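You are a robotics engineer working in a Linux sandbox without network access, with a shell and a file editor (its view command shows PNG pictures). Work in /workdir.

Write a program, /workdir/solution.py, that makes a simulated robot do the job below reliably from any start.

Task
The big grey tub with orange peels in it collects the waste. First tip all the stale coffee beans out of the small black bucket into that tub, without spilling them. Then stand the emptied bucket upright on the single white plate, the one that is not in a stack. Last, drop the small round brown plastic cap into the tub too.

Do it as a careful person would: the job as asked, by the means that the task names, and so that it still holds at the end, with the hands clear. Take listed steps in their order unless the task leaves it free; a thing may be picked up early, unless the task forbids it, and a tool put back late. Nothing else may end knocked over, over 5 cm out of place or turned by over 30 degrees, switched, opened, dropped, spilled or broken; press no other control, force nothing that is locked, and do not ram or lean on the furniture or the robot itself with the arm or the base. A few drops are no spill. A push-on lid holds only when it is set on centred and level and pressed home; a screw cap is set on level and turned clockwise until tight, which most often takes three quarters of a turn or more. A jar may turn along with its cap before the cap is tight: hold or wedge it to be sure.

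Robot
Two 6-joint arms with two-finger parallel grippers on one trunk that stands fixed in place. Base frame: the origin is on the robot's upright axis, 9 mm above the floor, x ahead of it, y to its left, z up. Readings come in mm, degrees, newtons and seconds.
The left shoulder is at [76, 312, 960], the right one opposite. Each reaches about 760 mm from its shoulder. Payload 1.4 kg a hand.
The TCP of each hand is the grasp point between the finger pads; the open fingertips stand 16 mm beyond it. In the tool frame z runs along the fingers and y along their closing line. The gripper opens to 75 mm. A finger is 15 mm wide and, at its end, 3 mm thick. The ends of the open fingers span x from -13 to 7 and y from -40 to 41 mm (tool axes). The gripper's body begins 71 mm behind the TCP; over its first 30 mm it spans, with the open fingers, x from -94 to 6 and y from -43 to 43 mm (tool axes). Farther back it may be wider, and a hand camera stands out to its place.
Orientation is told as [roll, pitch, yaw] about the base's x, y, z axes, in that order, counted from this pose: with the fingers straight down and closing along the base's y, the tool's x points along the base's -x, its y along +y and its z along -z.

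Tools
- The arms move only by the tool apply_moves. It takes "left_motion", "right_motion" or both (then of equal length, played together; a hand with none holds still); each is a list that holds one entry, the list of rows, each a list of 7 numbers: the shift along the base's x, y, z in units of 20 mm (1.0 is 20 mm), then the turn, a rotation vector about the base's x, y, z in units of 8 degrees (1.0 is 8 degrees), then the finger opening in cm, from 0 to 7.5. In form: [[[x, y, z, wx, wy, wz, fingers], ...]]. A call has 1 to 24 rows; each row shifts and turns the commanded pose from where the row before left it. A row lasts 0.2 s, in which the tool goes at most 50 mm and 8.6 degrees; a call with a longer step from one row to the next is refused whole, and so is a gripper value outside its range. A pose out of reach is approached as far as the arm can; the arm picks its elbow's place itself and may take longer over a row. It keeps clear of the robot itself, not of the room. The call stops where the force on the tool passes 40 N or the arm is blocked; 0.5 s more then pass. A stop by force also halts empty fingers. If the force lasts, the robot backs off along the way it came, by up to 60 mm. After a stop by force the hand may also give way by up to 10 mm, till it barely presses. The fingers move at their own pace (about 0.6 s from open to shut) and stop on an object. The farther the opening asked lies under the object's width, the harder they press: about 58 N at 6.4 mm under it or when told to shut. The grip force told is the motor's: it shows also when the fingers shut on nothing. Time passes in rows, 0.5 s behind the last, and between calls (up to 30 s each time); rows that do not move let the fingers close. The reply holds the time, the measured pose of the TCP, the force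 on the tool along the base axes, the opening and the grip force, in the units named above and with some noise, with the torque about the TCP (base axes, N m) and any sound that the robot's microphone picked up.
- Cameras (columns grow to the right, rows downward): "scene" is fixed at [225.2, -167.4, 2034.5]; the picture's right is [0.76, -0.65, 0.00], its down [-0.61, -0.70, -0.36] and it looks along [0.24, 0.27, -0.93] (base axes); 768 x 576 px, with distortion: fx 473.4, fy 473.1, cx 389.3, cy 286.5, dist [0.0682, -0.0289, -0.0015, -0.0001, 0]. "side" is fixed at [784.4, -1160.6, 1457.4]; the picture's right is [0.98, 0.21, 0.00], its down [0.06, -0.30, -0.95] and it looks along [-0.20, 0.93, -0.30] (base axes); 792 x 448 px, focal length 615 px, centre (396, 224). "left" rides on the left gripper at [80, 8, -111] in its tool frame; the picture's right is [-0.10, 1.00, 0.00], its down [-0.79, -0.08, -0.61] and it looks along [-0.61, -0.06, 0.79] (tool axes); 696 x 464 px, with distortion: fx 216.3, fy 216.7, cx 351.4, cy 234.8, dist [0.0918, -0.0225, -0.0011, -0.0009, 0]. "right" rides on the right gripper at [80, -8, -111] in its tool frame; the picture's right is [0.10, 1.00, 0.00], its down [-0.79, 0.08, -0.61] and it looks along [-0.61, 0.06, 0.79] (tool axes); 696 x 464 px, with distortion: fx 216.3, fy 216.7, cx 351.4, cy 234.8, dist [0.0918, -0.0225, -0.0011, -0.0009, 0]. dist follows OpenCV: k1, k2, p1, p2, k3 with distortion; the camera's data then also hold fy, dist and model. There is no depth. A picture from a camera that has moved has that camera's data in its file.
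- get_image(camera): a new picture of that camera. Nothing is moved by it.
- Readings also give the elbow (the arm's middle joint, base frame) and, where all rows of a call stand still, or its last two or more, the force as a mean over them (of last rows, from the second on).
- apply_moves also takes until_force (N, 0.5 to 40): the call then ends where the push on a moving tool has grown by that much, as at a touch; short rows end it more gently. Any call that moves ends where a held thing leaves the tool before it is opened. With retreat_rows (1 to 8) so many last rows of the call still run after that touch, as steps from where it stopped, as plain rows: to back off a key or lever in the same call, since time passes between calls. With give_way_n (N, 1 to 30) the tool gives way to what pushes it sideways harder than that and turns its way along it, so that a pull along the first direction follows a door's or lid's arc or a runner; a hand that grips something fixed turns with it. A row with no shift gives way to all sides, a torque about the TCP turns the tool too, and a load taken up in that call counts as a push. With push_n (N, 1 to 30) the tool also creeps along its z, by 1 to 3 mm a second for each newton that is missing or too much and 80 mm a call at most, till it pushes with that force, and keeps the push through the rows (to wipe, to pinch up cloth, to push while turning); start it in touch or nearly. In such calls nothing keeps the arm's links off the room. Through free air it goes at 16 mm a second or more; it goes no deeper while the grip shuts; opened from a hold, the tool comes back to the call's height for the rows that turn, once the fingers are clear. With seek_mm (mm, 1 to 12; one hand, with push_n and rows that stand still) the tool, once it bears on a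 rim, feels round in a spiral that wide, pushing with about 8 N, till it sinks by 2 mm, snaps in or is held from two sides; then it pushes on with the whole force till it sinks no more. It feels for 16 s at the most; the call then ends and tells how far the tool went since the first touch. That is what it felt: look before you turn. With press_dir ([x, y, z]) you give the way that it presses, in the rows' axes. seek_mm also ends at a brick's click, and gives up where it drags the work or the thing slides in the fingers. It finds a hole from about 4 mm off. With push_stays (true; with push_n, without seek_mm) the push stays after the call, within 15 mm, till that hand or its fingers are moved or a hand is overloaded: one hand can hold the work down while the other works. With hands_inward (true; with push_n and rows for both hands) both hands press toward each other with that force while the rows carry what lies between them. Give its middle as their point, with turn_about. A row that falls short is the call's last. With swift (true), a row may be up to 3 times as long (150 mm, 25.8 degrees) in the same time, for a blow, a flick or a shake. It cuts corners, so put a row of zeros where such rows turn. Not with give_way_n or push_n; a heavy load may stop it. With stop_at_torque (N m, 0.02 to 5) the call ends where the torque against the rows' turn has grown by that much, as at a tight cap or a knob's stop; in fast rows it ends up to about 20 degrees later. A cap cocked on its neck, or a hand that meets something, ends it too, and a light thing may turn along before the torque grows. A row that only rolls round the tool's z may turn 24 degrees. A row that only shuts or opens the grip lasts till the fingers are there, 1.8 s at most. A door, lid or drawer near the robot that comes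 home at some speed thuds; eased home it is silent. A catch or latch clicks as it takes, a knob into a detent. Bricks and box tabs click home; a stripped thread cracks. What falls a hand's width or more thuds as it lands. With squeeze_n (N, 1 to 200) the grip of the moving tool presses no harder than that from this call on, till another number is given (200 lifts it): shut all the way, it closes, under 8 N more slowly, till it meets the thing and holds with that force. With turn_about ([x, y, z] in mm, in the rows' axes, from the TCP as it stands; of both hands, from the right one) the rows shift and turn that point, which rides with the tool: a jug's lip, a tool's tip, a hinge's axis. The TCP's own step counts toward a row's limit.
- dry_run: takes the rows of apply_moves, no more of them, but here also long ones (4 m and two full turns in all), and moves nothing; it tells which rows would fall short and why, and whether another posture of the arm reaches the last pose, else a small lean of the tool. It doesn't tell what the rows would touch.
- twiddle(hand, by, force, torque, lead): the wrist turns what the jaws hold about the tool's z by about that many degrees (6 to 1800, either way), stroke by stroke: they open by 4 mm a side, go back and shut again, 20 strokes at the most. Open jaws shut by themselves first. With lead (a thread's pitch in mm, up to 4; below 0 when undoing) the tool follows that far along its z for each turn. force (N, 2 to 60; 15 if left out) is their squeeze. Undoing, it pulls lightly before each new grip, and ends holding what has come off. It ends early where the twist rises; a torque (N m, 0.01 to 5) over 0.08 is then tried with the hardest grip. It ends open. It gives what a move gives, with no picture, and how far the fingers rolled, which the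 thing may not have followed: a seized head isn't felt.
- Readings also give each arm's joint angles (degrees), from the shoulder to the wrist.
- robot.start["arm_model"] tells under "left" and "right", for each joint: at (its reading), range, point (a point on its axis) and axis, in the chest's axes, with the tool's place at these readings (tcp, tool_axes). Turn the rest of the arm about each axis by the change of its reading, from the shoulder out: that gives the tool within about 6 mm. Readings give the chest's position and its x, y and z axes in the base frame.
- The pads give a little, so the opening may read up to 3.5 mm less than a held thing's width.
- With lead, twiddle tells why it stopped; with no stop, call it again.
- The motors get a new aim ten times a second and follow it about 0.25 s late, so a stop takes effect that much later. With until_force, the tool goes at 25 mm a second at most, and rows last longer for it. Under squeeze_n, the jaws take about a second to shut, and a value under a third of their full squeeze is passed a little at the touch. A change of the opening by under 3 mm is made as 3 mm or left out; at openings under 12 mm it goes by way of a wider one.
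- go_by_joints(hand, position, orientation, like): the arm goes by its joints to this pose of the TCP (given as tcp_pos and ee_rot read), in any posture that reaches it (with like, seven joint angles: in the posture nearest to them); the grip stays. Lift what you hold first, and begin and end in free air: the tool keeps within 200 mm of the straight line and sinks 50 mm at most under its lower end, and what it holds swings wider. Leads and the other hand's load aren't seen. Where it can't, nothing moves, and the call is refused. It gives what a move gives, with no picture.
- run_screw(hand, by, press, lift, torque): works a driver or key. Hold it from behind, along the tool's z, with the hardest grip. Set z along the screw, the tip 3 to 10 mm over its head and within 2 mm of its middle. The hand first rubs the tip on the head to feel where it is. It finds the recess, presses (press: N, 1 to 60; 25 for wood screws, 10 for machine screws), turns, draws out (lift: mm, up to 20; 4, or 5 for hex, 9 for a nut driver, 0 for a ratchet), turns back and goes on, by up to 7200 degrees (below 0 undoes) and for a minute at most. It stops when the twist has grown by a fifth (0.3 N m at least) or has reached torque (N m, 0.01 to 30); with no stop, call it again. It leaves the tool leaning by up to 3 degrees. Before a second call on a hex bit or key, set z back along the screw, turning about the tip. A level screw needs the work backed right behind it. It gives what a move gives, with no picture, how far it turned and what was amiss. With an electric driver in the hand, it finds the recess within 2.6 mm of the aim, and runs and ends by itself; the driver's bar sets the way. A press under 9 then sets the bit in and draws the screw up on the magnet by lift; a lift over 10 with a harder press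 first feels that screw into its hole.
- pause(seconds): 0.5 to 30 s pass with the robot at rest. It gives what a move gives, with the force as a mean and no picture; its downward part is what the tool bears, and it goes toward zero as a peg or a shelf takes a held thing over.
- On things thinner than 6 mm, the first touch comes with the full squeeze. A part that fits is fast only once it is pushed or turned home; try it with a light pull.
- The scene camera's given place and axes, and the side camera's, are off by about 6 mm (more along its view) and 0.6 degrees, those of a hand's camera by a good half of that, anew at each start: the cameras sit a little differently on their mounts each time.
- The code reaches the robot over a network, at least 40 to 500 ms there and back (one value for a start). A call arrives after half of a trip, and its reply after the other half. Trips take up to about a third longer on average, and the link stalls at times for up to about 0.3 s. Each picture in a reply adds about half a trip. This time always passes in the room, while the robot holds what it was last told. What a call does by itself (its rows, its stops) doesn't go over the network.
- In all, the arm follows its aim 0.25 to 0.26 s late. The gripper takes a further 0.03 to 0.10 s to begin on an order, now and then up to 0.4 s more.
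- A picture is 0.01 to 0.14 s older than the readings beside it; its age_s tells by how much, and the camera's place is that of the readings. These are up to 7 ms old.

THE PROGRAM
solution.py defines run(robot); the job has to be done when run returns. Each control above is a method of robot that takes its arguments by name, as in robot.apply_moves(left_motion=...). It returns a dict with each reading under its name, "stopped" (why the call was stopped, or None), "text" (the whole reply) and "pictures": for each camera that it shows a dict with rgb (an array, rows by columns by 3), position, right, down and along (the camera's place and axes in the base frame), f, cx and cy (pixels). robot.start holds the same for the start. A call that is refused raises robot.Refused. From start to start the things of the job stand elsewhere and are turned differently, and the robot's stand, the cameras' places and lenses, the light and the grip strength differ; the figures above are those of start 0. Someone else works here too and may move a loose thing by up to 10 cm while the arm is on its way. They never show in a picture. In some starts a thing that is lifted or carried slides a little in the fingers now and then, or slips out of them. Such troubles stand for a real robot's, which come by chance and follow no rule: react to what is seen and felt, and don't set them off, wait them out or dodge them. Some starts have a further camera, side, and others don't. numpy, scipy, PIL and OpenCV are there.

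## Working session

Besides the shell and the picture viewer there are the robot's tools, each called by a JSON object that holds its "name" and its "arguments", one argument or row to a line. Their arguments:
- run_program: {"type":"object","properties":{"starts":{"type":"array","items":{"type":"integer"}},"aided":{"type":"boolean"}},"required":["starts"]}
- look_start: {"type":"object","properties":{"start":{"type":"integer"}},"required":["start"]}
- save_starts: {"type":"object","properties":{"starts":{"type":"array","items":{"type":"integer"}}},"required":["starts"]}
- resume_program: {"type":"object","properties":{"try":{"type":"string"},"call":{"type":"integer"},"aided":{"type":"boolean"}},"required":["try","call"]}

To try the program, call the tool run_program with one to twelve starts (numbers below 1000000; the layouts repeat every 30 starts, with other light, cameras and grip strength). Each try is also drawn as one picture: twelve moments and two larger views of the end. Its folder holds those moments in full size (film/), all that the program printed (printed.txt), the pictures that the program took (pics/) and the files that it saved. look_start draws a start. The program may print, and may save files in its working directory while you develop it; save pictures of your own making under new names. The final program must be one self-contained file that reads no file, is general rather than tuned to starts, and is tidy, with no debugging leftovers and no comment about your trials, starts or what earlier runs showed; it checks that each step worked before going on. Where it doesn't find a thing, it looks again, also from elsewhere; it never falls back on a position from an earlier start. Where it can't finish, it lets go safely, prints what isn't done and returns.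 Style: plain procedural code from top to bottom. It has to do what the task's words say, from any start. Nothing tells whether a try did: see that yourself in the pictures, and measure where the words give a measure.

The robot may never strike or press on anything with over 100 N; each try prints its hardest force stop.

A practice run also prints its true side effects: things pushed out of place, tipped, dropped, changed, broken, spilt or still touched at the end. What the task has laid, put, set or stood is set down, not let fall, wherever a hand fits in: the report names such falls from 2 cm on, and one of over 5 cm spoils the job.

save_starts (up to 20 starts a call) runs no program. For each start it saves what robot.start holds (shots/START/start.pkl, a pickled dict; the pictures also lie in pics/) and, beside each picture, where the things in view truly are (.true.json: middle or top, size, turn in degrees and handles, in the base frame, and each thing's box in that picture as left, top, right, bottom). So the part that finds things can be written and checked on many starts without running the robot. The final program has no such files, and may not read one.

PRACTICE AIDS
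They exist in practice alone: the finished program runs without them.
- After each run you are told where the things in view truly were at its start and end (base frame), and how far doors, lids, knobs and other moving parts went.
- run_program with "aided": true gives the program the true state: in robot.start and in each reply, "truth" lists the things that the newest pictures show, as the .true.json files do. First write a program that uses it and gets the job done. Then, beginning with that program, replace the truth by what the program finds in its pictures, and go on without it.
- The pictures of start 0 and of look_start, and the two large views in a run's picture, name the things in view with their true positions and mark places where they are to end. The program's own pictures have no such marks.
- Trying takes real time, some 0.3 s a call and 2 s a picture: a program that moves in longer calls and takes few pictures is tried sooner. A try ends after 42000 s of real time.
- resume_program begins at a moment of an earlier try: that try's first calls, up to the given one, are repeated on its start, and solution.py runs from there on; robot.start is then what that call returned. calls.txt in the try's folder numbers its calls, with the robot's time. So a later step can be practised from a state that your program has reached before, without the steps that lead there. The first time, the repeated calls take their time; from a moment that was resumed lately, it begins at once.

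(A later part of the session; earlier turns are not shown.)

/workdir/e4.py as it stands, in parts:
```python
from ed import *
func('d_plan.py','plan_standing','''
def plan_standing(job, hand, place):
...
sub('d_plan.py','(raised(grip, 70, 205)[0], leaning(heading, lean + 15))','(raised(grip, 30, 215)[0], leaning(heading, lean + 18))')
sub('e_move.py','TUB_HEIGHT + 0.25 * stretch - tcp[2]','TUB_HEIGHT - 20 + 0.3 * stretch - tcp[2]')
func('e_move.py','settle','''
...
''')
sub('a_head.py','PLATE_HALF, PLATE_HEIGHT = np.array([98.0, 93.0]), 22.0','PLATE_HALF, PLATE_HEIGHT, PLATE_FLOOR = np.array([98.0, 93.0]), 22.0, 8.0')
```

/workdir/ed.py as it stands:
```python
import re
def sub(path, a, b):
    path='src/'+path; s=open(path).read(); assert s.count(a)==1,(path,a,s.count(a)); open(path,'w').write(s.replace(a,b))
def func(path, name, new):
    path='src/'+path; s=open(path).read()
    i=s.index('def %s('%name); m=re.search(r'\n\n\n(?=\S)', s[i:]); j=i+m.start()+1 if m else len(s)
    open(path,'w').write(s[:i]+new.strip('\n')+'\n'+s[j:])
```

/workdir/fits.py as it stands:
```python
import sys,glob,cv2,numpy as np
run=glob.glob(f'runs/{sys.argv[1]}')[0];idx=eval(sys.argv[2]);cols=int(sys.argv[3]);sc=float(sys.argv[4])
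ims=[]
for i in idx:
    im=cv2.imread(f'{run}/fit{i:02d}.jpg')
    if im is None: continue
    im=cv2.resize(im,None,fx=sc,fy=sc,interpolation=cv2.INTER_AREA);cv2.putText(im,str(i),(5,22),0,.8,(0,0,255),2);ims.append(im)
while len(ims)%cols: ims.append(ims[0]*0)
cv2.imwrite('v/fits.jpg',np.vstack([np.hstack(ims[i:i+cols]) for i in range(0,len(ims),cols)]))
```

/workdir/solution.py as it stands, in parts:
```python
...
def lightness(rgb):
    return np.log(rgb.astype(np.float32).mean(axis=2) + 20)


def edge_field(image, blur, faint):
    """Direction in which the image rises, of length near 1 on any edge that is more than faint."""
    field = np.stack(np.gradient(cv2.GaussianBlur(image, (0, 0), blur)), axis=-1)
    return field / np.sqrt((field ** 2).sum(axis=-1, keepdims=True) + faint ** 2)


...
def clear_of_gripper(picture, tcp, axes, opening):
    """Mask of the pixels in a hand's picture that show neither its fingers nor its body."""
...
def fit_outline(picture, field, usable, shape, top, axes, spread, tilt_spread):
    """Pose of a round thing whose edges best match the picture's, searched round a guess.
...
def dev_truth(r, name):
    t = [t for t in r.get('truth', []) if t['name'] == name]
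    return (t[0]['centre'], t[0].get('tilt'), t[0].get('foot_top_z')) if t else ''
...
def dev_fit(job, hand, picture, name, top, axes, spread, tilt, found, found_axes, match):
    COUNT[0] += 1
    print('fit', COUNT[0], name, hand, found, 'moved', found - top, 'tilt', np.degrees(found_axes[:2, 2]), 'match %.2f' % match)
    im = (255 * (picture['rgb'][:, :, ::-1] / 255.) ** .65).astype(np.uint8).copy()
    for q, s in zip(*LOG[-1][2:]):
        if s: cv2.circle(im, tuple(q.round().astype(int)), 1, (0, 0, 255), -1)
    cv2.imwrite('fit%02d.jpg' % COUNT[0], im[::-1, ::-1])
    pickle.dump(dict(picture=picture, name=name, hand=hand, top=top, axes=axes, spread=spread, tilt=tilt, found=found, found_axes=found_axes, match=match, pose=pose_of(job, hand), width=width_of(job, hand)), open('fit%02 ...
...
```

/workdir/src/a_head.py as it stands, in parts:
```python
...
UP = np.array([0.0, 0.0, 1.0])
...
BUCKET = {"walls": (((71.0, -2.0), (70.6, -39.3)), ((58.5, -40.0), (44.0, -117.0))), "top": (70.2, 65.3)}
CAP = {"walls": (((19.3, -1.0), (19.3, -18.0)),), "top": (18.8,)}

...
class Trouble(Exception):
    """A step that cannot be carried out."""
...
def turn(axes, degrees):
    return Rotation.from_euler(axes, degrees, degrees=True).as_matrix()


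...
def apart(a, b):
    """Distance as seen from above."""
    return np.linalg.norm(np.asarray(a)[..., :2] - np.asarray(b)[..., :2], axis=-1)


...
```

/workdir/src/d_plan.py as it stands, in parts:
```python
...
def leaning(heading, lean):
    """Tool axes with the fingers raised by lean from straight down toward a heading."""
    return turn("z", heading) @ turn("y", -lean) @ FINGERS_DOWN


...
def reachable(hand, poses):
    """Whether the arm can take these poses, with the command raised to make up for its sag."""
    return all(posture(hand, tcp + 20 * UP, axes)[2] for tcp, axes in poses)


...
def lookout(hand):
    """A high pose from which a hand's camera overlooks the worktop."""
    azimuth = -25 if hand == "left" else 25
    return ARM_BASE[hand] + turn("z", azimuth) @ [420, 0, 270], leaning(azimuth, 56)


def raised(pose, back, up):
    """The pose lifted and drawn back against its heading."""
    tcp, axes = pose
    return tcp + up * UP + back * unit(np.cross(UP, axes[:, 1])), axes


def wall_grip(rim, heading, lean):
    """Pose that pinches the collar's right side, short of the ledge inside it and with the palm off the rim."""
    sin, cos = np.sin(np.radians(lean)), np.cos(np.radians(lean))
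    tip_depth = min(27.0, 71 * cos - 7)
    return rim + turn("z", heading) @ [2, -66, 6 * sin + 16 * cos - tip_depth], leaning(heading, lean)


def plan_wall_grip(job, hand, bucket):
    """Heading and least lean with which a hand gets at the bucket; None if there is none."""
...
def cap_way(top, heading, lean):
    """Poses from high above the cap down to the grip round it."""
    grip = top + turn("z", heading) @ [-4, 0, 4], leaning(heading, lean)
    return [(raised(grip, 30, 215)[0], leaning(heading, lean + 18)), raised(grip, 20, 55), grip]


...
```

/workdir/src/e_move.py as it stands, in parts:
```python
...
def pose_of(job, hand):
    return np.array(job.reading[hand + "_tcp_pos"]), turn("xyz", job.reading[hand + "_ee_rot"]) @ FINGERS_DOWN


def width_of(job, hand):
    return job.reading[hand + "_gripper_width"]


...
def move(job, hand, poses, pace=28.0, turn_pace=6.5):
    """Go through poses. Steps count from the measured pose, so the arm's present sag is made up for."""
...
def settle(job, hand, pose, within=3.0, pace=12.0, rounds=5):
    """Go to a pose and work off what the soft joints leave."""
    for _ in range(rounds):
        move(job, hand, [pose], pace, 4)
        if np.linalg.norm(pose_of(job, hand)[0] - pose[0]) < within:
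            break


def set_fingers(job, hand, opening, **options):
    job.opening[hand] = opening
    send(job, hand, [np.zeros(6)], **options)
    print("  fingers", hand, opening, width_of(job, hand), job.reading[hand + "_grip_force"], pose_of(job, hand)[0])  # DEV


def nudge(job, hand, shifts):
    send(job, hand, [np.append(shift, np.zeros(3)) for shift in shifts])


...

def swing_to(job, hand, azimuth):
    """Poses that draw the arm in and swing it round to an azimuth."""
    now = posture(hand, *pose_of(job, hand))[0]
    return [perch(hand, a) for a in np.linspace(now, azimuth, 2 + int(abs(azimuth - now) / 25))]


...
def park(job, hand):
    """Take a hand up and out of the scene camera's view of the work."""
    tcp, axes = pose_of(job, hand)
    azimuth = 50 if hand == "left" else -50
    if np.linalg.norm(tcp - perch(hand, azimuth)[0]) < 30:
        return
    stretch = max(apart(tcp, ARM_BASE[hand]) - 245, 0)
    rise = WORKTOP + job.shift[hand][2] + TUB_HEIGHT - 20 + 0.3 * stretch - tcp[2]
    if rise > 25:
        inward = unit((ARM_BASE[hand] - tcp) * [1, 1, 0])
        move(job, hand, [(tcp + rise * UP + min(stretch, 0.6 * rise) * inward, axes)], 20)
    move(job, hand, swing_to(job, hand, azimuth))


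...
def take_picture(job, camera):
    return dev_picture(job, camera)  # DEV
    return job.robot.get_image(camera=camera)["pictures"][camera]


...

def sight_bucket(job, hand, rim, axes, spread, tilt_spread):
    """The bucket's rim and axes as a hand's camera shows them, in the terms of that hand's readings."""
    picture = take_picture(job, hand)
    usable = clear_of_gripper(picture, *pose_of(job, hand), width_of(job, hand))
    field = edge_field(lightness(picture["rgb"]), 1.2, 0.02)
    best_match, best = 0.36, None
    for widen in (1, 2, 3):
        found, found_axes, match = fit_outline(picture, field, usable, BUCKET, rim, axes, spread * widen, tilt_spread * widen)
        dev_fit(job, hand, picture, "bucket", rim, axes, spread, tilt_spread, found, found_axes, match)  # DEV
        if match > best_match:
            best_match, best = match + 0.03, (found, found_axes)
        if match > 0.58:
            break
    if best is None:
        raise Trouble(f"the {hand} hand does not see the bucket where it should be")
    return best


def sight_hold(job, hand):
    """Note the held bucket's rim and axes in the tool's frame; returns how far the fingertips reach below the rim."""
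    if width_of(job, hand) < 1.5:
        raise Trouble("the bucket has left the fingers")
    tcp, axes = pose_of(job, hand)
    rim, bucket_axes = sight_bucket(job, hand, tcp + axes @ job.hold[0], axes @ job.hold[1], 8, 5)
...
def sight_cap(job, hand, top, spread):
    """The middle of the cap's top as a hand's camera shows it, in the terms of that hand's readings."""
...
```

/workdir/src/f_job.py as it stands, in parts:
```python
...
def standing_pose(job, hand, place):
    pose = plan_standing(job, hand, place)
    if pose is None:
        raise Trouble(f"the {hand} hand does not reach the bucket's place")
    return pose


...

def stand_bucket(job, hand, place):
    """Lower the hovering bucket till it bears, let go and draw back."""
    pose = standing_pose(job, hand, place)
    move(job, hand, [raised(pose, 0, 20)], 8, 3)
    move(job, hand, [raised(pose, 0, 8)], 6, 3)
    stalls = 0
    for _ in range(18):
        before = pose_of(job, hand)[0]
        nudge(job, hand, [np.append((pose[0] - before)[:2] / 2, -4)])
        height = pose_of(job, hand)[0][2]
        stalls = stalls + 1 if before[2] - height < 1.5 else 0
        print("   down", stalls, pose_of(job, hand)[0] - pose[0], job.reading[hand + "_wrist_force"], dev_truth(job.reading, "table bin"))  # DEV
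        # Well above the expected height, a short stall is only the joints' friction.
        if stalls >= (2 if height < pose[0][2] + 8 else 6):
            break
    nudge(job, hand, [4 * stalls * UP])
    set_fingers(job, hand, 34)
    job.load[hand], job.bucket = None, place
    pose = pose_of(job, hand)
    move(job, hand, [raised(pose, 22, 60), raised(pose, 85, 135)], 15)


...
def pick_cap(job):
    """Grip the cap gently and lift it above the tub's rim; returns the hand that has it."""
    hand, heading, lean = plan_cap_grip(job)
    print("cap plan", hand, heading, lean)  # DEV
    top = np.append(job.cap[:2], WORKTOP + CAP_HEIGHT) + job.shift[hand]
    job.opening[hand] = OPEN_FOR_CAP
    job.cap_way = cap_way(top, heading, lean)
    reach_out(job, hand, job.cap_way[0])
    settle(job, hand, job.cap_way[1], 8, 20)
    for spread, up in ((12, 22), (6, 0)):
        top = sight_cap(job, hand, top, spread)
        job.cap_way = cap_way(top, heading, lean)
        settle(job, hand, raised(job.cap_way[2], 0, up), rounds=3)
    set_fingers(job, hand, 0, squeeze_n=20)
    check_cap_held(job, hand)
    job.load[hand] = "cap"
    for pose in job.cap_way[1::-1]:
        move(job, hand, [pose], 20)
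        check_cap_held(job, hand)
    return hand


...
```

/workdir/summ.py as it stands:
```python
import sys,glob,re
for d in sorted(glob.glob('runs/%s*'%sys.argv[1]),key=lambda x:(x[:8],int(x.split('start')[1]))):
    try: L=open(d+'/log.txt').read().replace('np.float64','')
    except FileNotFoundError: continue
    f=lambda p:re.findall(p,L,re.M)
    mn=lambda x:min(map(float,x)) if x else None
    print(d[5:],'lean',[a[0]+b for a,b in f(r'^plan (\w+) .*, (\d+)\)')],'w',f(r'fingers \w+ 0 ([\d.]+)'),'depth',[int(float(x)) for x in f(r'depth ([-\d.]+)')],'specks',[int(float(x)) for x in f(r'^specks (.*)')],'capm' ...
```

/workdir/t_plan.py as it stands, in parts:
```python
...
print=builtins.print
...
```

```bash
cd /workdir && sed 's/np.float64//g' runs/011_start22/log.txt | cut -c1-150 | grep -v "^found\|  mv" | sed -n '1,62p'
```

```text
  !! 8.6 right hand out of reach, approached as far as the arm can row 10 (row 10: joint 4 at its end (1 is at the shoulder); short by 14.0 mm and 0.0
  pic scene ([665.0, -13.0, 945.0], 0, [886.0, 1004.0]) ([542.0, -13.0, 895.0], 0, [886.0, 904.0])
specks 308.0
plan left ((-42.391014368953165), 63)
  pic left ([665.0, -13.0, 945.0], 0, [886.0, 1004.0]) ([542.0, -13.0, 895.0], 0, [886.0, 904.0])
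fit 1 bucket left [ 661.2   -2.5 1003.4] moved [-4.8 11.5  5.4] tilt [-1.6 -0.8] match 0.71
  pic left ([665.0, -13.0, 945.0], 0, [886.0, 1004.0]) ([542.0, -13.0, 895.0], 0, [886.0, 904.0])
fit 2 bucket left [ 658.9   -5.8 1004.4] moved [-2.4 -3.4  1.1] tilt [-1.1 -0.5] match 0.68
  pic left ([665.0, -13.0, 945.0], 0, [886.0, 1004.0]) ([542.0, -13.0, 895.0], 0, [886.0, 904.0])
fit 3 bucket left [ 656.8   -6.5 1004. ] moved [-2.  -0.7 -0.4] tilt [-1.2 -0.7] match 0.65
  fingers left 0 13.0 53.9 [613.8 -55.3 992.4]
  pic left ([650.0, -3.0, 969.0], 4, [903.0, 1034.0]) ([542.0, -13.0, 895.0], 0, [886.0, 904.0])
fit 4 bucket left [ 639.8    7.6 1026.8] moved [-15.3  14.    1.3] tilt [-2.8  2.3] match 0.34
fit 5 bucket left [ 643.2   -4.8 1002.4] moved [-11.9   1.7 -23.1] tilt [-17.5   8.3] match 0.14
fit 6 bucket left [741.5 -51.1 948.7] moved [ 86.3 -44.7 -76.8] tilt [10.5 -0. ] match 0.30
Setback: the left hand does not see the bucket where it should be
   down 0 [-0.6  0.1  5.1] [5.3, -3.2, 1.1] ([618.0, -3.0, 952.0], 5, [884.0, 1020.0])
   down 0 [-0.4  0.3  3.1] [3.9, -2.9, -1.0] ([618.0, -3.0, 950.0], 5, [882.0, 1018.0])
   down 1 [ 0.4 -0.2  2.2] [3.2, -2.6, 0.2] ([619.0, -4.0, 949.0], 6, [881.0, 1018.0])
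   down 2 [ 1.7 -1.1  2.2] [2.0, -1.8, 0.1] ([621.0, -5.0, 950.0], 7, [880.0, 1020.0])
  fingers left 34 33.8 0.1 [580.1 -55.5 996.3]
  pic scene ([625.0, -8.0, 945.0], 0, [886.0, 1004.0]) ([542.0, -13.0, 895.0], 0, [886.0, 904.0])
specks 292.0
plan left ((-43.516961137229), 54)
  pic left ([625.0, -8.0, 945.0], 0, [886.0, 1004.0]) ([542.0, -13.0, 895.0], 0, [886.0, 904.0])
fit 7 bucket left [ 622.     1.  1003.6] moved [ 5.2  3.6 -0.4] tilt [-1.9 -0.8] match 0.80
  pic left ([625.0, -8.0, 945.0], 0, [886.0, 1004.0]) ([542.0, -13.0, 895.0], 0, [886.0, 904.0])
fit 8 bucket left [ 619.4   -0.7 1005.3] moved [-2.6 -1.8  1.7] tilt [-2.  -1.1] match 0.73
  pic left ([625.0, -8.0, 945.0], 0, [886.0, 1004.0]) ([542.0, -13.0, 895.0], 0, [886.0, 904.0])
fit 9 bucket left [ 617.5   -1.6 1005. ] moved [-1.9 -0.9 -0.3] tilt [-0.5 -1.3] match 0.76
  fingers left 0 4.3 53.8 [571.9 -50.7 994.8]
  pic left ([602.0, 3.0, 948.0], 3, [885.0, 1011.0]) ([538.0, -13.0, 895.0], 0, [886.0, 904.0])
fit 10 bucket left [ 606.9    2.5 1008.3] moved [ -6.1   2.2 -21.6] tilt [1.2 0.9] match 0.62
hold left [13.2 64.4  1.8] up [-80.   3. -60.] depth 4.3 w 3.6
Setback: the bucket has slid to the fingertips
   down 0 [-0.3  1.  11.5] [1.3, 0.3, 0.4] ([611.0, 4.0, 955.0], 3, [892.0, 1018.0])
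   down 0 [-0.3  1.   6.2] [0.9, 0.5, 0.6] ([611.0, 4.0, 949.0], 3, [886.0, 1012.0])
   down 0 [ 0.4 -0.1  4.3] [1.2, -0.7, 1.1] ([612.0, 3.0, 948.0], 3, [884.0, 1011.0])
   down 1 [ 1.7 -1.6  3.4] [8.0, -5.0, 3.0] ([614.0, 2.0, 948.0], 3, [883.0, 1012.0])
   down 2 [ 3.4 -2.2  2.6] [7.8, -5.3, 3.7] ([616.0, 1.0, 948.0], 3, [883.0, 1012.0])
  fingers left 34 33.8 0.0 [ 575.7  -49.1 1021. ]
  pic scene ([616.0, 1.0, 945.0], 0, [886.0, 1004.0]) ([538.0, -14.0, 895.0], 0, [886.0, 904.0])
specks 368.0
plan left ((-43.041144764617826), 54)
  pic left ([616.0, 1.0, 945.0], 0, [886.0, 1004.0]) ([538.0, -14.0, 895.0], 0, [886.0, 904.0])
fit 11 bucket left [ 612.6   10.2 1003.8] moved [ 5.1  1.8 -1.2] tilt [-1.7 -0.7] match 0.80
  pic left ([616.0, 1.0, 945.0], 0, [886.0, 1004.0]) ([538.0, -14.0, 895.0], 0, [886.0, 904.0])
fit 12 bucket left [ 610.3    9.2 1004.9] moved [-2.3 -1.   1. ] tilt [-1.8 -0.8] match 0.73
  pic left ([616.0, 1.0, 945.0], 0, [886.0, 1004.0]) ([538.0, -14.0, 895.0], 0, [886.0, 904.0])
fit 13 bucket left [ 608.9    7.7 1004.3] moved [-1.3 -1.5 -0.5] tilt [ 0.  -1.7] match 0.71
  fingers left 0 10.1 54.0 [564.8 -40.9 993.8]
  pic left ([599.0, 12.0, 968.0], 3, [903.0, 1032.0]) ([538.0, -14.0, 895.0], 0, [886.0, 904.0])
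fit 14 bucket left [ 589.3   22.3 1030.3] moved [-13.8  11.4   3.3] tilt [-2.1  2.4] match 0.44
fit 15 bucket left [ 589.3   22.3 1030.3] moved [-13.8  11.5   3.3] tilt [-1.9  2.3] match 0.44
fit 16 bucket left [ 589.2   22.3 1030.4] moved [-13.9  11.5   3.3] tilt [-1.9  2.4] match 0.44
hold left [  0.3  64.6 -22.9] up [-75.  -0. -66.] depth 29.7 w 10.1
  pic left ([603.0, -5.0, 1138.0], 26, [1050.0, 1225.0]) ([538.0, -14.0, 895.0], 0, [886.0, 904.0])
fit 17 bucket left [ 581.7   24.4 1187.3] moved [ 4.8 -2.7 -1.1] tilt [-17.5  18.5] match 0.38
fit 18 bucket left [ 581.8   24.4 1187.3] moved [ 4.9 -2.7 -1.2] tilt [-17.3  18.4] match 0.38
fit 19 bucket left [ 581.9   24.3 1187.2] moved [ 5.  -2.8 -1.2] tilt [-17.2  18.4] match 0.38
hold left [ -0.2  66.  -17.4] up [-73.   1. -68.] depth 27.9 w 8.6
  pic scene ([603.0, -5.0, 1137.0], 27, [1050.0, 1225.0]) ([538.0, -14.0, 895.0], 0, [886.0, 904.0])
```

```bash
cd /workdir && cat > e6.py <<'E'
from ed import *
func('d_plan.py','wall_grip','''
def wall_grip(rim, heading, lean):
    """Pose that pinches the collar's right side, short of the ledge inside it and with the palm off the rim."""
    sin, cos = np.sin(np.radians(lean)), np.cos(np.radians(lean))
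    tip_depth = min(27.0, 71 * cos - 7)
    ahead = 0.5 * tip_depth * sin / cos - 13
    return rim + turn("z", heading) @ [ahead, -65, 6 * sin + 16 * cos - tip_depth], leaning(heading, lean)
''')
sub('e_move.py','TUB_HEIGHT - 20 + 0.3 * stretch - tcp[2]','TUB_HEIGHT + np.interp(stretch, (100, 200), (-20, 70)) - tcp[2]')
func('e_move.py','sight_bucket','''
def sight_bucket(job, hand, rim, axes, spread, tilt_spread):
    """The bucket's rim and axes as a hand's camera shows them, in the terms of that hand's readings."""
    picture = take_picture(job, hand)
    tcp, tool = pose_of(job, hand)
    usable = clear_of_gripper(picture, tcp, tool, width_of(job, hand))
    field = edge_field(lightness(picture["rgb"]), 1.2, 0.02)
    # A held bucket may lie partly outside the picture, but its wall has to pass between the fingers.
    held = job.load[hand] == "bucket"
    best_match, best = 0.22 if held else 0.42, None
    for widen in (1, 1.6, 2.5):
        found, found_axes, match = fit_outline(picture, field, usable, BUCKET, rim, axes,
                                               spread * widen, tilt_spread * widen)
        dev_fit(job, hand, picture, "bucket", rim, axes, spread, tilt_spread, found, found_axes, match)  # DEV
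        grip = (tcp - found) @ found_axes
        if match > best_match and (not held or 55 < apart(grip, UP) < 82 and abs(grip[2] + 10) < 35):
            best_match, best = match + 0.03, (found, found_axes)
        if best_match > 0.55:
            break
    if best is None:
        raise Trouble(f"the {hand} hand does not see the bucket where it should be")
    return best
''')
sub('e_move.py','''def swing_to(''','''def touch_down(job, hand, pose):
    """Lower the hand in small steps till it bears on something at about this pose, then take the pressure off."""
    move(job, hand, [raised(pose, 0, 24)], 8, 3)
    move(job, hand, [raised(pose, 0, 10)], 4, 3)
    stalls = 0
    for _ in range(18):
        before = pose_of(job, hand)[0]
        nudge(job, hand, [np.append((pose[0] - before)[:2] / 2, -4)])
        above = pose_of(job, hand)[0][2] - pose[0][2]
        stalls = stalls + 1 if before[2] - pose[0][2] - above < 1.5 else 0
        print("   down", stalls, pose_of(job, hand)[0] - pose[0], job.reading[hand + "_wrist_force"], dev_truth(job.reading, "table bin"))  # DEV
        # Well above the expected height, a short stall is only the joints' friction.
        if stalls >= (2 if above < 7 else 5):
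            break
    nudge(job, hand, [4 * stalls * UP])


def swing_to(''')
func('f_job.py','stand_bucket','''
def stand_bucket(job, hand, place):
    """Set the hovering bucket down, let go and draw back. The soft arm slides it a little forward as it bears."""
    touch_down(job, hand, raised(standing_pose(job, hand, place), 3, 0))
    set_fingers(job, hand, 34)
    job.load[hand], job.bucket = None, place
    pose = pose_of(job, hand)
    move(job, hand, [raised(pose, 22, 60), raised(pose, 85, 135)], 15)
''')
sub('f_job.py','''    settle(job, hand, job.cap_way[1], 8, 20)
    for spread, up in ((12, 22), (6, 0)):
        top = sight_cap(job, hand, top, spread)
        job.cap_way = cap_way(top, heading, lean)
        settle(job, hand, raised(job.cap_way[2], 0, up), rounds=3)
''','''    for spread, back, up in ((12, 20, 55), (6, 0, 30)):
        settle(job, hand, raised(job.cap_way[2], back, up), 6, 20)
        top = sight_cap(job, hand, top, spread)
        job.cap_way = cap_way(top, heading, lean)
    touch_down(job, hand, job.cap_way[2])
''')
sub('d_plan.py','turn("z", heading) @ [-4, 0, 4]','turn("z", heading) @ [-4, 0, 0]')
sub('a_head.py','CAP = {"walls": (((19.3, -1.0), (19.3, -18.0)),), "top": (18.8,)}','CAP = {"walls": (((18.8, -1.0), (18.8, -17.5)),), "top": (18.3,)}')
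sub('d_plan.py','[420, 0, 270], leaning(azimuth, 56)','[400, 0, 270], leaning(azimuth, 62)')
E
python3 e6.py; python3 build.py;  python3 -c "
from solution import *
import builtins
builtins.print(reachable('left',[lookout('left')]))"; python3 t_plan.py | cut -c1-50 | sed 's/plate.*//' | paste - - -; grep -h "cap left" runs/011*/log.txt | grep fit
```

```text
True
0  L -28 54 ->R 50 [-47. -37.] 	1  L -25 57 ->R 54 [-65. -45.] 	2 69 pre R50 [-42.   4.] L -40 60 ->R 45 [0. 0.] p
3  L -25 60 ->R 50 [-95. -58.] 	4  L -40 54 ->R 45 [0. 0.] 	5  L -44 54 ->R 50 [-5.  2.] 
6  L -41 57 ->R 50 [-48. -18.] 	7  L -25 63 ->R 50 [-13. -11.] 	8 66 pre R50 [-40.  -7.] L -51 60 ->R 45 [0. 0.] p
9  L -50 54 ->R 45 [0. 0.] 	10  L -24 57 ->R 50 [ -5. -12.] 	11  L -37 54 ->R 50 [0. 0.] 
12  L -38 63 ->R 50 [0. 0.] 	13  L -31 54 ->R 50 [-19. -11.] 	14  L -30 54 ->R 45 [-2. -8.] 
15  L -45 60 ->R 50 [-21.  -4.] 	16  L -41 54 ->R 45 [0. 0.] 	17  L -39 54 ->R 50 [-46. -21.] 
18 72 pre R54 [-42.   8.] L -40 63 ->R 50 [0. 0.] 	19 75 pre R60 [-60.   4.] L -48 60 ->R 50 [0. 0.] 	20 69 pre R57 [-88.   2.] L -39 54 ->R 45 [0. 0.] 
21  L -27 54 ->R 50 [-53. -38.] 	22 72 pre R66 [-34.  -8.] L -43 63 ->R 54 [-12. -3	23  L -29 54 ->R 50 [-78. -76.] 
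24  L -40 54 ->R 50 [-38. -15.] 	25  L -40 66 ->R 50 [-71. -41.] 	26  L -25 60 ->R 50 [-12. -17.] 
27  L -55 54 ->R 45 [0. 0.] 	28  L -47 54 ->R 50 [0. 0.] 	29  L -33 66 ->R 50 [-132.  -59.] 
fit 25 cap left [494.4 -69.1 883.2] moved [-0.7  0.9 -0.8] tilt [ 1.8 -1.2] match 0.34
fit 26 cap left [494.5 -70.3 885. ] moved [ 0.1 -1.2  1.7] tilt [ 0.7 -1.2] match 0.27
fit 29 cap left [533.6 -11.1 902.1] moved [ 2.7 -0.7 -2.2] tilt [-1.2  0.2] match 0.34
fit 30 cap left [532.6 -12.4 903.5] moved [-1.  -1.3  1.5] tilt [-1.6 -0.3] match 0.26
fit 23 cap left [508.   91.3 907.2] moved [11.9  1.3 -4.1] tilt [-1.7  1.8] match 0.39
fit 24 cap left [506.8  91.2 907.2] moved [-1.1 -0.1 -0.1] tilt [-0.5  2.1] match 0.38
fit 14 cap left [462.1  12.6 887. ] moved [  6.2 -12.6 -11.3] tilt [2.1 2.1] match 0.34
fit 15 cap left [457.9  16.8 886.9] moved [-4.3  4.2 -0.1] tilt [1.8 4.1] match 0.33
fit 16 cap left [461.1  13.1 888. ] moved [  5.3 -12.1 -10.4] tilt [1.4 1.5] match 0.35
fit 17 cap left [457.7  17.1 887.8] moved [-3.4  4.  -0.1] tilt [2.2 0.9] match 0.31
```

{"name": "run_program", "arguments": {
  "starts": [1,3,8,14,18,19],
  "aided": true
}}

```text
start 1: the program ran to its end; ended at 205 s after 105 calls; force stops 0; side effects: none; picture: runs/012_start1/film.png
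truly, at the start (base frame, mm): table bin middle [640.0, 78.0, 940.0], turned 93.0 degrees; bussing tub middle [572.0, 358.0, 961.0], turned -174.0 degrees; breakfast plate middle [552.0, -134.0, 893.0], turned -74.0 degrees; lid middle [491.0, 71.0, 890.0], turned 93.0 degrees; squeezed orange peel middle [476.0, 358.0, 900.0], turned -94.0 degrees; clean bench fourth drawer middle [631.0, -548.0, 748.0], slid to 0.0 (shut 0.0, open 350.0); water-spotted glass middle [768.0, -256.0, 925.0], turned 93.0 degrees; squeezed orange peel middle [574.0, 338.0, 900.0], turned -134.0 degrees; clean bench third drawer middle [607.0, 1.0, 748.0], slid to 0.0 (shut 0.0, open 350.0); juice glass middle [764.0, -166.0, 925.0], turned 93.0 degrees; glass polisher switch middle [755.0, -503.0, 940.0], turned to -11.0 degrees (shut -11.0, open 11.0)
truly, at the end (base frame, mm): table bin middle [556.0, -133.0, 948.0], turned 53.0 degrees; bussing tub middle [572.0, 358.0, 961.0], turned -174.0 degrees; breakfast plate middle [552.0, -134.0, 893.0], turned -74.0 degrees; lid middle [511.0, 348.0, 908.0], turned 101.0 degrees; squeezed orange peel middle [476.0, 358.0, 900.0], turned -94.0 degrees
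truly, parts that move: clean bench fourth drawer slides from 0 (shut) to 350 (open) mm: 0 at the start, 0 to 0 on the way, 0 at the end; clean bench third drawer slides from 0 (shut) to 350 (open) mm: 0 at the start, 0 to 0 on the way, 0 at the end; glass polisher switch turns from -11 (shut) to 11 (open) degrees: -11 at the start, -11 to -11 on the way, -11 at the end
Done.

start 3: the program ran to its end; ended at 198 s after 110 calls; force stops 0; side effects: none; picture: runs/012_start3/film.png
truly, at the start (base frame, mm): table bin middle [660.0, 77.0, 941.0], turned -166.0 degrees; bussing tub middle [631.0, 360.0, 962.0], turned -176.0 degrees; breakfast plate middle [601.0, -175.0, 894.0], turned -176.0 degrees; lid middle [471.0, 59.0, 891.0], turned 94.0 degrees; squeezed orange peel middle [536.0, 364.0, 900.0], turned -96.0 degrees; clean bench fourth drawer middle [623.0, -513.0, 749.0], slid to 0.0 (shut 0.0, open 350.0); squeezed orange peel middle [632.0, 340.0, 900.0], turned -136.0 degrees; clean bench second drawer middle [549.0, 584.0, 749.0], slid to 0.0 (shut 0.0, open 350.0)
truly, at the end (base frame, mm): table bin middle [593.0, -173.0, 949.0], turned 156.0 degrees; bussing tub middle [631.0, 360.0, 962.0], turned -176.0 degrees; breakfast plate middle [601.0, -175.0, 894.0], turned -176.0 degrees; lid middle [575.0, 343.0, 903.0], turned 141.0 degrees; squeezed orange peel middle [535.0, 364.0, 900.0], turned -96.0 degrees
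truly, parts that move: clean bench fourth drawer slides from 0 (shut) to 350 (open) mm: 0 at the start, 0 to 0 on the way, 0 at the end; clean bench second drawer slides from 0 (shut) to 350 (open) mm: 0 at the start, 0 to 0 on the way, 0 at the end; clean bench third drawer slides from 0 (shut) to 350 (open) mm: 0 at the start, 0 to 0 on the way, 0 at the end; eighth double wall unit light button slides from 0 (shut) to 2 (open) mm: -0 at the start, -0 to -0 on the way, -0 at the end; glass polisher switch turns from -11 (shut) to 11 (open) degrees: -11 at the start, -11 to -11 on the way, -11 at the end; polisher brush turns from 0 (shut) to 360 (open) degrees: 0 at the start, 0 to 0 on the way, 0 at the end
Done.

start 8: the program ran to its end; ended at 219 s after 106 calls; force stops 0; side effects: none; picture: runs/012_start8/film.png
truly, at the start (base frame, mm): table bin middle [616.0, -82.0, 930.0], turned 100.0 degrees; bussing tub middle [679.0, 252.0, 951.0], turned 177.0 degrees; breakfast plate middle [576.0, -358.0, 883.0], turned 81.0 degrees; lid middle [490.0, -103.0, 880.0], turned 89.0 degrees; squeezed orange peel middle [585.0, 268.0, 890.0], turned -103.0 degrees; squeezed orange peel middle [678.0, 232.0, 890.0], turned -143.0 degrees; clean bench third drawer middle [603.0, -69.0, 739.0], slid to 0.0 (shut 0.0, open 350.0); clean bench second drawer middle [613.0, 480.0, 739.0], slid to 0.0 (shut 0.0, open 350.0); water-spotted glass middle [749.0, -336.0, 916.0], turned 89.0 degrees; juice glass middle [750.0, -246.0, 916.0], turned 89.0 degrees
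truly, at the end (base frame, mm): table bin middle [579.0, -359.0, 939.0], turned 57.0 degrees; bussing tub middle [679.0, 252.0, 951.0], turned 177.0 degrees; breakfast plate middle [576.0, -358.0, 883.0], turned 81.0 degrees; lid middle [634.0, 253.0, 894.0], turned 118.0 degrees
truly, parts that move: clean bench third drawer slides from 0 (shut) to 350 (open) mm: 0 at the start, 0 to 0 on the way, 0 at the end; clean bench second drawer slides from 0 (shut) to 350 (open) mm: 0 at the start, 0 to 0 on the way, 0 at the end; glass polisher switch turns from -11 (shut) to 11 (open) degrees: -11 at the start, -11 to -11 on the way, -11 at the end; polisher brush turns from 0 (shut) to 360 (open) degrees: 0 at the start, 0 to 0 on the way, 0 at the end
Done.

start 14: the program ran to its end; ended at 205 s after 104 calls; force stops 0; side effects: none; picture: runs/012_start14/film.png
truly, at the start (base frame, mm): table bin middle [528.0, -44.0, 946.0], turned 90.0 degrees; bussing tub middle [555.0, 283.0, 967.0], turned -86.0 degrees; breakfast plate middle [472.0, -255.0, 899.0], turned -105.0 degrees; lid middle [378.0, -43.0, 896.0], turned 90.0 degrees; clean bench third drawer middle [523.0, -39.0, 754.0], slid to 0.0 (shut 0.0, open 350.0); squeezed orange peel middle [538.0, 377.0, 906.0], turned -86.0 degrees; juice glass middle [671.0, -214.0, 931.0], turned 90.0 degrees; water-spotted glass middle [671.0, -304.0, 931.0], turned 90.0 degrees; squeezed orange peel middle [575.0, 284.0, 906.0], turned -46.0 degrees; clean bench second drawer middle [528.0, 511.0, 754.0], slid to 0.0 (shut 0.0, open 350.0); clean bench fourth drawer middle [518.0, -589.0, 754.0], slid to 0.0 (shut 0.0, open 350.0); squeezed orange peel middle [551.0, 187.0,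 906.0], turned -6.0 degrees
truly, at the end (base frame, mm): table bin middle [469.0, -248.0, 955.0], turned 58.0 degrees; bussing tub middle [555.0, 283.0, 967.0], turned -86.0 degrees; breakfast plate middle [472.0, -255.0, 899.0], turned -105.0 degrees; lid middle [460.0, 254.0, 906.0], turned 32.0 degrees; squeezed orange peel middle [538.0, 377.0, 906.0], turned -86.0 degrees
truly, parts that move: clean bench third drawer slides from 0 (shut) to 350 (open) mm: 0 at the start, 0 to 0 on the way, 0 at the end; clean bench second drawer slides from 0 (shut) to 350 (open) mm: 0 at the start, 0 to 0 on the way, 0 at the end; clean bench fourth drawer slides from 0 (shut) to 350 (open) mm: 0 at the start, 0 to 0 on the way, 0 at the end; glass polisher switch turns from -11 (shut) to 11 (open) degrees: -11 at the start, -11 to -11 on the way, -11 at the end; polisher brush turns from 0 (shut) to 360 (open) degrees: 0 at the start, 0 to 0 on the way, 0 at the end
Done.

start 18: the program ran to its end; ended at 280 s after 148 calls; force stops 1, the hardest at 40 N; side effects: none; picture: runs/012_start18/film.png
truly, at the start (base frame, mm): table bin middle [634.0, -93.0, 931.0], turned 12.0 degrees; bussing tub middle [644.0, 237.0, 952.0], turned -175.0 degrees; breakfast plate middle [480.0, -327.0, 884.0], turned -145.0 degrees; lid middle [502.0, -69.0, 881.0], turned 85.0 degrees; clean bench third drawer middle [576.0, -70.0, 739.0], slid to 0.0 (shut 0.0, open 350.0); water-spotted glass middle [704.0, -346.0, 916.0], turned 85.0 degrees; juice glass middle [711.0, -256.0, 916.0], turned 85.0 degrees; squeezed orange peel middle [549.0, 240.0, 891.0], turned -95.0 degrees; clean bench fourth drawer middle [531.0, -618.0, 739.0], slid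 to 0.0 (shut 0.0, open 350.0)
truly, at the end (base frame, mm): table bin middle [486.0, -327.0, 940.0], turned -39.0 degrees; bussing tub middle [644.0, 237.0, 952.0], turned -175.0 degrees; breakfast plate middle [480.0, -327.0, 884.0], turned -145.0 degrees; lid middle [606.0, 262.0, 899.0], turned 115.0 degrees
truly, parts that move: clean bench third drawer slides from 0 (shut) to 350 (open) mm: 0 at the start, 0 to 0 on the way, 0 at the end; clean bench fourth drawer slides from 0 (shut) to 350 (open) mm: 0 at the start, 0 to 0 on the way, 0 at the end; glass polisher switch turns from -11 (shut) to 11 (open) degrees: -11 at the start, -11 to -11 on the way, -11 at the end; polisher brush turns from 0 (shut) to 360 (open) degrees: 0 at the start, 0 to 0 on the way, 0 at the end; clean bench second drawer slides from 0 (shut) to 350 (open) mm: 0 at the start, 0 to 0 on the way, 0 at the end
Setback: stopped in row 1 (left hand): the force on the tool passed its limit at 40 N (the readings are from after the stop); the commanded pose is now the measured one
Done.

start 19: the program ran to its end; ended at 228 s after 135 calls; force stops 0; side effects: none; picture: runs/012_start19/film.png
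truly, at the start (base frame, mm): table bin middle [659.0, -71.0, 948.0], turned 86.0 degrees; bussing tub middle [638.0, 248.0, 969.0], turned 169.0 degrees; breakfast plate middle [517.0, -298.0, 901.0], turned -108.0 degrees; lid middle [509.0, -60.0, 898.0], turned 86.0 degrees; squeezed orange peel middle [547.0, 276.0, 908.0], turned -111.0 degrees; clean bench third drawer middle [584.0, -60.0, 756.0], slid to 0.0 (shut 0.0, open 350.0); clean bench fourth drawer middle [544.0, -609.0, 756.0], slid to 0.0 (shut 0.0, open 350.0); water-spotted glass middle [714.0, -334.0, 933.0], turned 86.0 degrees; juice glass middle [721.0, -245.0, 933.0], turned 86.0 degrees
truly, at the end (base frame, mm): table bin middle [526.0, -294.0, 957.0], turned 47.0 degrees; bussing tub middle [638.0, 248.0, 969.0], turned 169.0 degrees; breakfast plate middle [517.0, -298.0, 901.0], turned -108.0 degrees; lid middle [585.0, 195.0, 913.0], turned 91.0 degrees
truly, parts that move: clean bench third drawer slides from 0 (shut) to 350 (open) mm: 0 at the start, 0 to 0 on the way, 0 at the end; clean bench fourth drawer slides from 0 (shut) to 350 (open) mm: 0 at the start, 0 to 0 on the way, 0 at the end; glass polisher switch turns from -11 (shut) to 11 (open) degrees: -11 at the start, -11 to -11 on the way, -11 at the end; polisher brush turns from 0 (shut) to 360 (open) degrees: 0 at the start, 0 to 0 on the way, 0 at the end
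Done.
```

```bash
cd /workdir && python3 summ.py 012; for s in 1 3 8 14 18 19; do echo == $s; sed -n '/^cap plan/,$p' runs/012_start$s/log.txt | grep "^cap plan\|down\|Setback\|fingers left 0 3\|^fit" | cut -c1-75; done; grep -B3 "Setback" runs/012_start18/log.txt | head -1 | cut -c1-170
```

```text
012_start1 lean ['l54', 'r50'] w ['4.8', '12.0', '38.4', '1.0'] depth [26, 25, 26, 26, 33, 31] specks [1268, 9524, 9540, 10168] capm ['0.35', '0.34'] bm 0.46 pl 0.54 oor 0 t 204.4
012_start3 lean ['l54', 'r50'] w ['12.0', '4.2', '38.6', '0.0'] depth [29, 26, 29, 29, 23, 24] specks [92, 10276, 10344, 10164] capm ['0.35', '0.35'] bm 0.5 pl 0.53 oor 0 t 197.9
012_start8 lean ['l63', 'r50'] w ['12.6', '8.6', '38.2', '0.0'] depth [25, 24, 24, 24, 28, 28] specks [1296, 10144, 10332, 9904] capm ['0.32', '0.27'] bm 0.54 pl 0.67 oor 0 t 217.9
012_start14 lean ['l54', 'r45'] w ['8.4', '4.2', '38.4', '0.0'] depth [28, 29, 29, 28, 28, 27] specks [464, 11764, 12284, 11856] capm ['0.38', '0.36'] bm 0.56 pl 0.55 oor 0 t 204.4
012_start18 lean ['r50', 'l63', 'l63', 'r45'] w ['11.4', '14.7', '4.2', '38.6', '0.0'] depth [25, 34, 31, 32, 32, 24, 23] specks [612, 636, 8436, 8492, 9140] capm ['0.36', '0.33'] bm 0.44 pl 0.52 oor 0 t 279.6
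012_start19 lean ['r54', 'l57', 'r50'] w ['4.2', '9.9', '7.5', '38.1', '0.3'] depth [24, 29, 30, 31, 30, 27, 29] specks [1304, 10024, 9992, 10484] capm ['0.31', '0.27'] bm 0.55 pl 0.44 oor 0 t 227.9
== 1
cap plan left -12.967600767602534 25
fit 15 cap left [493.8  74.3 899.5] moved [ 3.8  2.6 -3.9] tilt [-1.3  1. ]
fit 16 cap left [492.6  73.1 899.5] moved [-1.2 -1.2  0. ] tilt [-1.2  0.7]
   down 0 [-0.1  0.3  7.7] [0.1, -0.4, 1.8] ([556.0, -133.0, 948.0], 0, [88
   down 0 [-0.  -0.2  3.8] [-0.1, -0.4, 2.0] ([556.0, -133.0, 948.0], 0, [8
   down 0 [0.3 0.  0.9] [0.0, -0.1, 2.7] ([556.0, -133.0, 948.0], 0, [889.0
   down 1 [0.6 0.7 0.6] [-1.7, 1.2, 6.8] ([556.0, -133.0, 948.0], 0, [889.0
   down 2 [ 0.1 -0.6  0.5] [3.2, -3.2, 8.6] ([556.0, -133.0, 948.0], 0, [88
  fingers left 0 38.4 19.5 [489.6  75.9 900.1]
== 3
cap plan left -30.775844340778544 20
fit 15 cap left [465.6  51.8 904.4] moved [ 0.2 -6.7 -0.1] tilt [-0.8  3.3]
fit 16 cap left [464.9  52.6 903.3] moved [-0.8  0.8 -1.1] tilt [-0.6  4.3]
   down 0 [-0.5 -0.6  3.7] [1.0, -0.4, 0.4] ([593.0, -173.0, 949.0], 0, [89
   down 0 [-0.5 -0.3  0.4] [4.5, -3.0, 1.7] ([593.0, -173.0, 949.0], 0, [89
   down 1 [ 0.1 -0.7 -0.7] [0.9, -0.2, 3.4] ([593.0, -173.0, 949.0], 0, [89
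   down 2 [ 0.3 -0.3 -0.7] [6.7, -3.8, 5.3] ([593.0, -173.0, 949.0], 0, [89
  fingers left 0 38.6 15.7 [461.7  54.5 904.8]
== 8
cap plan left -43.339475526708846 35
fit 13 cap left [ 493.5 -106.7  885.3] moved [ 0.2  2.2 -5.2] tilt [0.8 0.4
fit 14 cap left [ 494.8 -105.9  886.7] moved [1.3 0.7 1.5] tilt [ 0.2 -1.5]
   down 1 [-0.7  1.6  2.3] [4.4, -4.4, 3.9] ([579.0, -359.0, 939.0], 0, [88
   down 2 [-0.6  1.7  1.9] [0.2, 0.1, 3.3] ([579.0, -359.0, 939.0], 0, [880
  fingers left 0 38.2 16.1 [ 491.2 -101.2  890.7]
== 14
cap plan left -33.13743297640432 25
fit 13 cap left [380.  -49.8 904.2] moved [ 3.8  2.9 -3.4] tilt [1.4 2.2] m
fit 14 cap left [380.7 -50.2 903.4] moved [ 0.7 -0.4 -0.8] tilt [0.8 3.1] m
   down 0 [ 0.9 -1.4  8.1] [-0.5, 0.3, 1.2] ([469.0, -248.0, 955.0], 0, [89
   down 0 [ 0.6 -0.8  4.3] [0.6, -1.5, 4.2] ([469.0, -248.0, 955.0], 0, [89
   down 1 [ 0.2 -1.   4.2] [4.6, -5.2, 5.5] ([469.0, -248.0, 955.0], 0, [89
   down 2 [ 0.7 -0.5  3.8] [2.3, -4.0, 7.5] ([469.0, -248.0, 955.0], 0, [89
  fingers left 0 38.4 15.7 [378.  -48.4 907.5]
== 18
cap plan left -25.101549343095073 35
fit 26 cap left [503.2 -73.8 894.1] moved [ 1.5 -1.8 -2.5] tilt [0.2 2.9] m
fit 27 cap left [503.  -72.7 893.4] moved [-0.2  1.1 -0.7] tilt [-1.1  2.5]
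   down 0 [ 0.9 -0.   8. ] [6.2, -6.5, 1.1] ([486.0, -327.0, 940.0], 0, [88
   down 0 [0.6 0.1 5.1] [6.8, -7.3, 2.3] ([486.0, -327.0, 940.0], 0, [881.0
   down 1 [0.7 0.1 4.9] [7.2, -7.7, 2.8] ([486.0, -327.0, 940.0], 0, [881.0
   down 2 [ 0.3 -0.   4.7] [4.6, -4.9, 3.2] ([486.0, -327.0, 940.0], 0, [88
  fingers left 0 38.6 16.4 [499.3 -70.6 899.4]
== 19
cap plan left -38.35509335111062 35
fit 17 cap left [512.9 -64.3 906.4] moved [ 1.1 -6.8 -3.1] tilt [-0.4  0.8]
fit 18 cap left [511.7 -66.6 907.3] moved [-1.3 -2.3  0.9] tilt [0.1 1.3] m
   down 0 [ 0.2 -0.8  2. ] [4.8, -2.7, 1.1] ([526.0, -294.0, 957.0], 0, [89
   down 1 [ 0.2 -0.9  1.6] [7.8, -6.2, 4.7] ([526.0, -294.0, 957.0], 0, [89
   down 2 [ 0.3 -0.7  1.6] [8.6, -5.8, 6.0] ([526.0, -294.0, 957.0], 0, [89
  fingers left 0 38.1 18.7 [509.2 -65.4 908.8]
fit 9 bucket left [587.7 -82.4 997.5] moved [-6.5  5.9  1.2] tilt [0.1 4.2] match 0.48
```

```bash
cd /workdir && grep -B16 -A10 "Setback" runs/012_start18/log.txt | cut -c1-170; grep -n "" runs/012_start18/calls.txt | sed -n '44,54p' | tr '\n' ';'; python3 fits.py 012_start18 "[8,9]" 2 0.9
```

```text
found cap [516.  -88.  892.6] [('cap', 0.3), ('cap2', 0.04)]
plan left (np.float64(-41.39158978693345), 63)
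  mv 62.2 left [ 502.8 -101.6 1118.5] err [-3.   0.   8.1] [-0.8 -0.4  0.2] F [-8.6, 7.7, -6.7] w 43.9 [42 33 52 32 91  1]
  pic left ([587.0, -83.0, 931.0], 0, [872.0, 990.0]) ([502.0, -69.0, 881.0], 0, [872.0, 890.0])
fit 5 bucket left [ 600.5 -101.8  992.2] moved [ 0.5 -3.8 -5.8] tilt [ 0.6 -0.3] match 0.55
  mv 65.3 left [ 547.7 -141.1 1030.8] err [ 0.2  0.7 -3.8] [0.2 0.4 0.2] F [-8.9, 8.4, -3.3] w 43.9 [42 48 46 24 91  1]
  pic left ([587.0, -83.0, 931.0], 0, [872.0, 990.0]) ([502.0, -69.0, 881.0], 0, [872.0, 890.0])
fit 6 bucket left [594.2 -88.2 996.2] moved [-6.2 13.6  4. ] tilt [0.8 4.1] match 0.71
  mv 67.6 left [ 561.5 -145.8 1002.4] err [ 1.4 -1.   8.8] [-0.3 -0.6  0.1] F [6.1, -6.8, 3.8] w 43.9 [42 50 49 17 90  0]
  mv 68.5 left [ 559.8 -145.1  988.5] err [-0.3 -0.3 -5.1] [ 0.2  0.3 -0.1] F [1.8, -2.1, 1.3] w 43.9 [42 51 51 16 90  0]
  pic left ([587.0, -83.0, 931.0], 0, [872.0, 990.0]) ([502.0, -69.0, 881.0], 0, [872.0, 890.0])
fit 7 bucket left [587.7 -82.4 997.5] moved [-6.5  5.9  1.3] tilt [0.1 4.3] match 0.49
fit 8 bucket left [587.7 -82.4 997.4] moved [-6.5  5.9  1.2] tilt [-0.   4.3] match 0.49
fit 9 bucket left [587.7 -82.4 997.5] moved [-6.5  5.9  1.2] tilt [0.1 4.2] match 0.48
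  !! 71.3 stops so far 1, the hardest at 40 N
  !! 71.3 stopped in row 1 (left hand) the force on the tool passed its limit at 40 N (the readings are from after the stop); the commanded pose is now the measured one
Setback: stopped in row 1 (left hand): the force on the tool passed its limit at 40 N (the readings are from after the stop); the commanded pose is now the measured one
  !! 73.6 stops so far 1, the hardest at 40 N
  mv 73.6 left [ 498.4  -89.6 1098.3] err [  2.6  -0.5 -11.7] [ 0.7  0.8 -0.2] F [0.9, -0.1, -2.1] w 43.9 [42 31 58 30 90  0]
  !! 79.2 stops so far 1, the hardest at 40 N
  !! 80.7 stops so far 1, the hardest at 40 N
  mv 80.7 left [ 239.   515.  1172.6] err [-1.   0.5 12.6] [ 0.9 -0.3 -0.1] F [0.9, -1.9, 0.3] w 43.9 [-50 -20  86  66  90   0]
  pic scene ([587.0, -84.0, 931.0], 0, [872.0, 990.0]) ([502.0, -69.0, 881.0], 0, [872.0, 890.0])
found tub {'rim': array([ 656.,  221., 1040.]), 'yaw': np.float64(6.0)} [('fit', 0.48), ('tub', 0.7)]
found bucket [600. -98. 998.] [('tub', 0.7), ('bucket', 0.81)]
found plate [ 494. -344.  902.] [('bucket', 0.81), ('plate', 0.81)]
found cap [516.  -86.  892.6] [('cap', 0.3), ('cap2', 0.04)]
44:44 80.7 s apply_moves;45:45 80.9 s get_image;46:46 89.5 s apply_moves;47:47 92.2 s apply_moves;48:48 92.4 s get_image;49:49 95.3 s apply_moves;50:50 95.5 s get_image;51:51 97.5 s apply_moves;52:52 98.5 s apply_moves;53:53 99.4 s apply_moves;54:54 99.7 s get_image;
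```

View /workdir/v/fits.jpg

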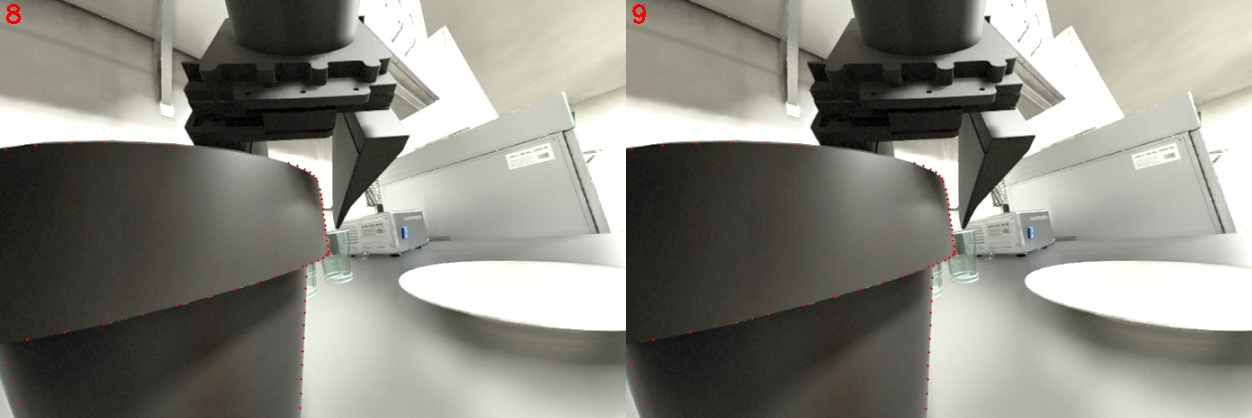

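```bash
cd /workdir && sed -n '38,42p' runs/012_start18/calls.txt | tr '\n' ';'; cp solution.py /tmp/dev.py; cat > solution.py <<'E'
def T(r,n):
    return [(t['centre'],t.get('tilt')) for t in r.get('truth',[]) if t['name']==n]
def run(robot):
    for i in range(12):
        s=[-.11,.1,0] if i<3 else [0,0,-.15]
        r=robot.apply_moves(left_motion=[[s+[0,0,0,4.4]]])
        print(r['time'],r['left_tcp_pos'],r['left_wrist_force'],r['stopped'],T(r,'table bin'))
        if r['stopped']: break
E
```

```text
38 67.6 s apply_moves;39 68.5 s apply_moves;40 68.8 s get_image;41 71.3 s apply_moves;42 73.6 s apply_moves;
```

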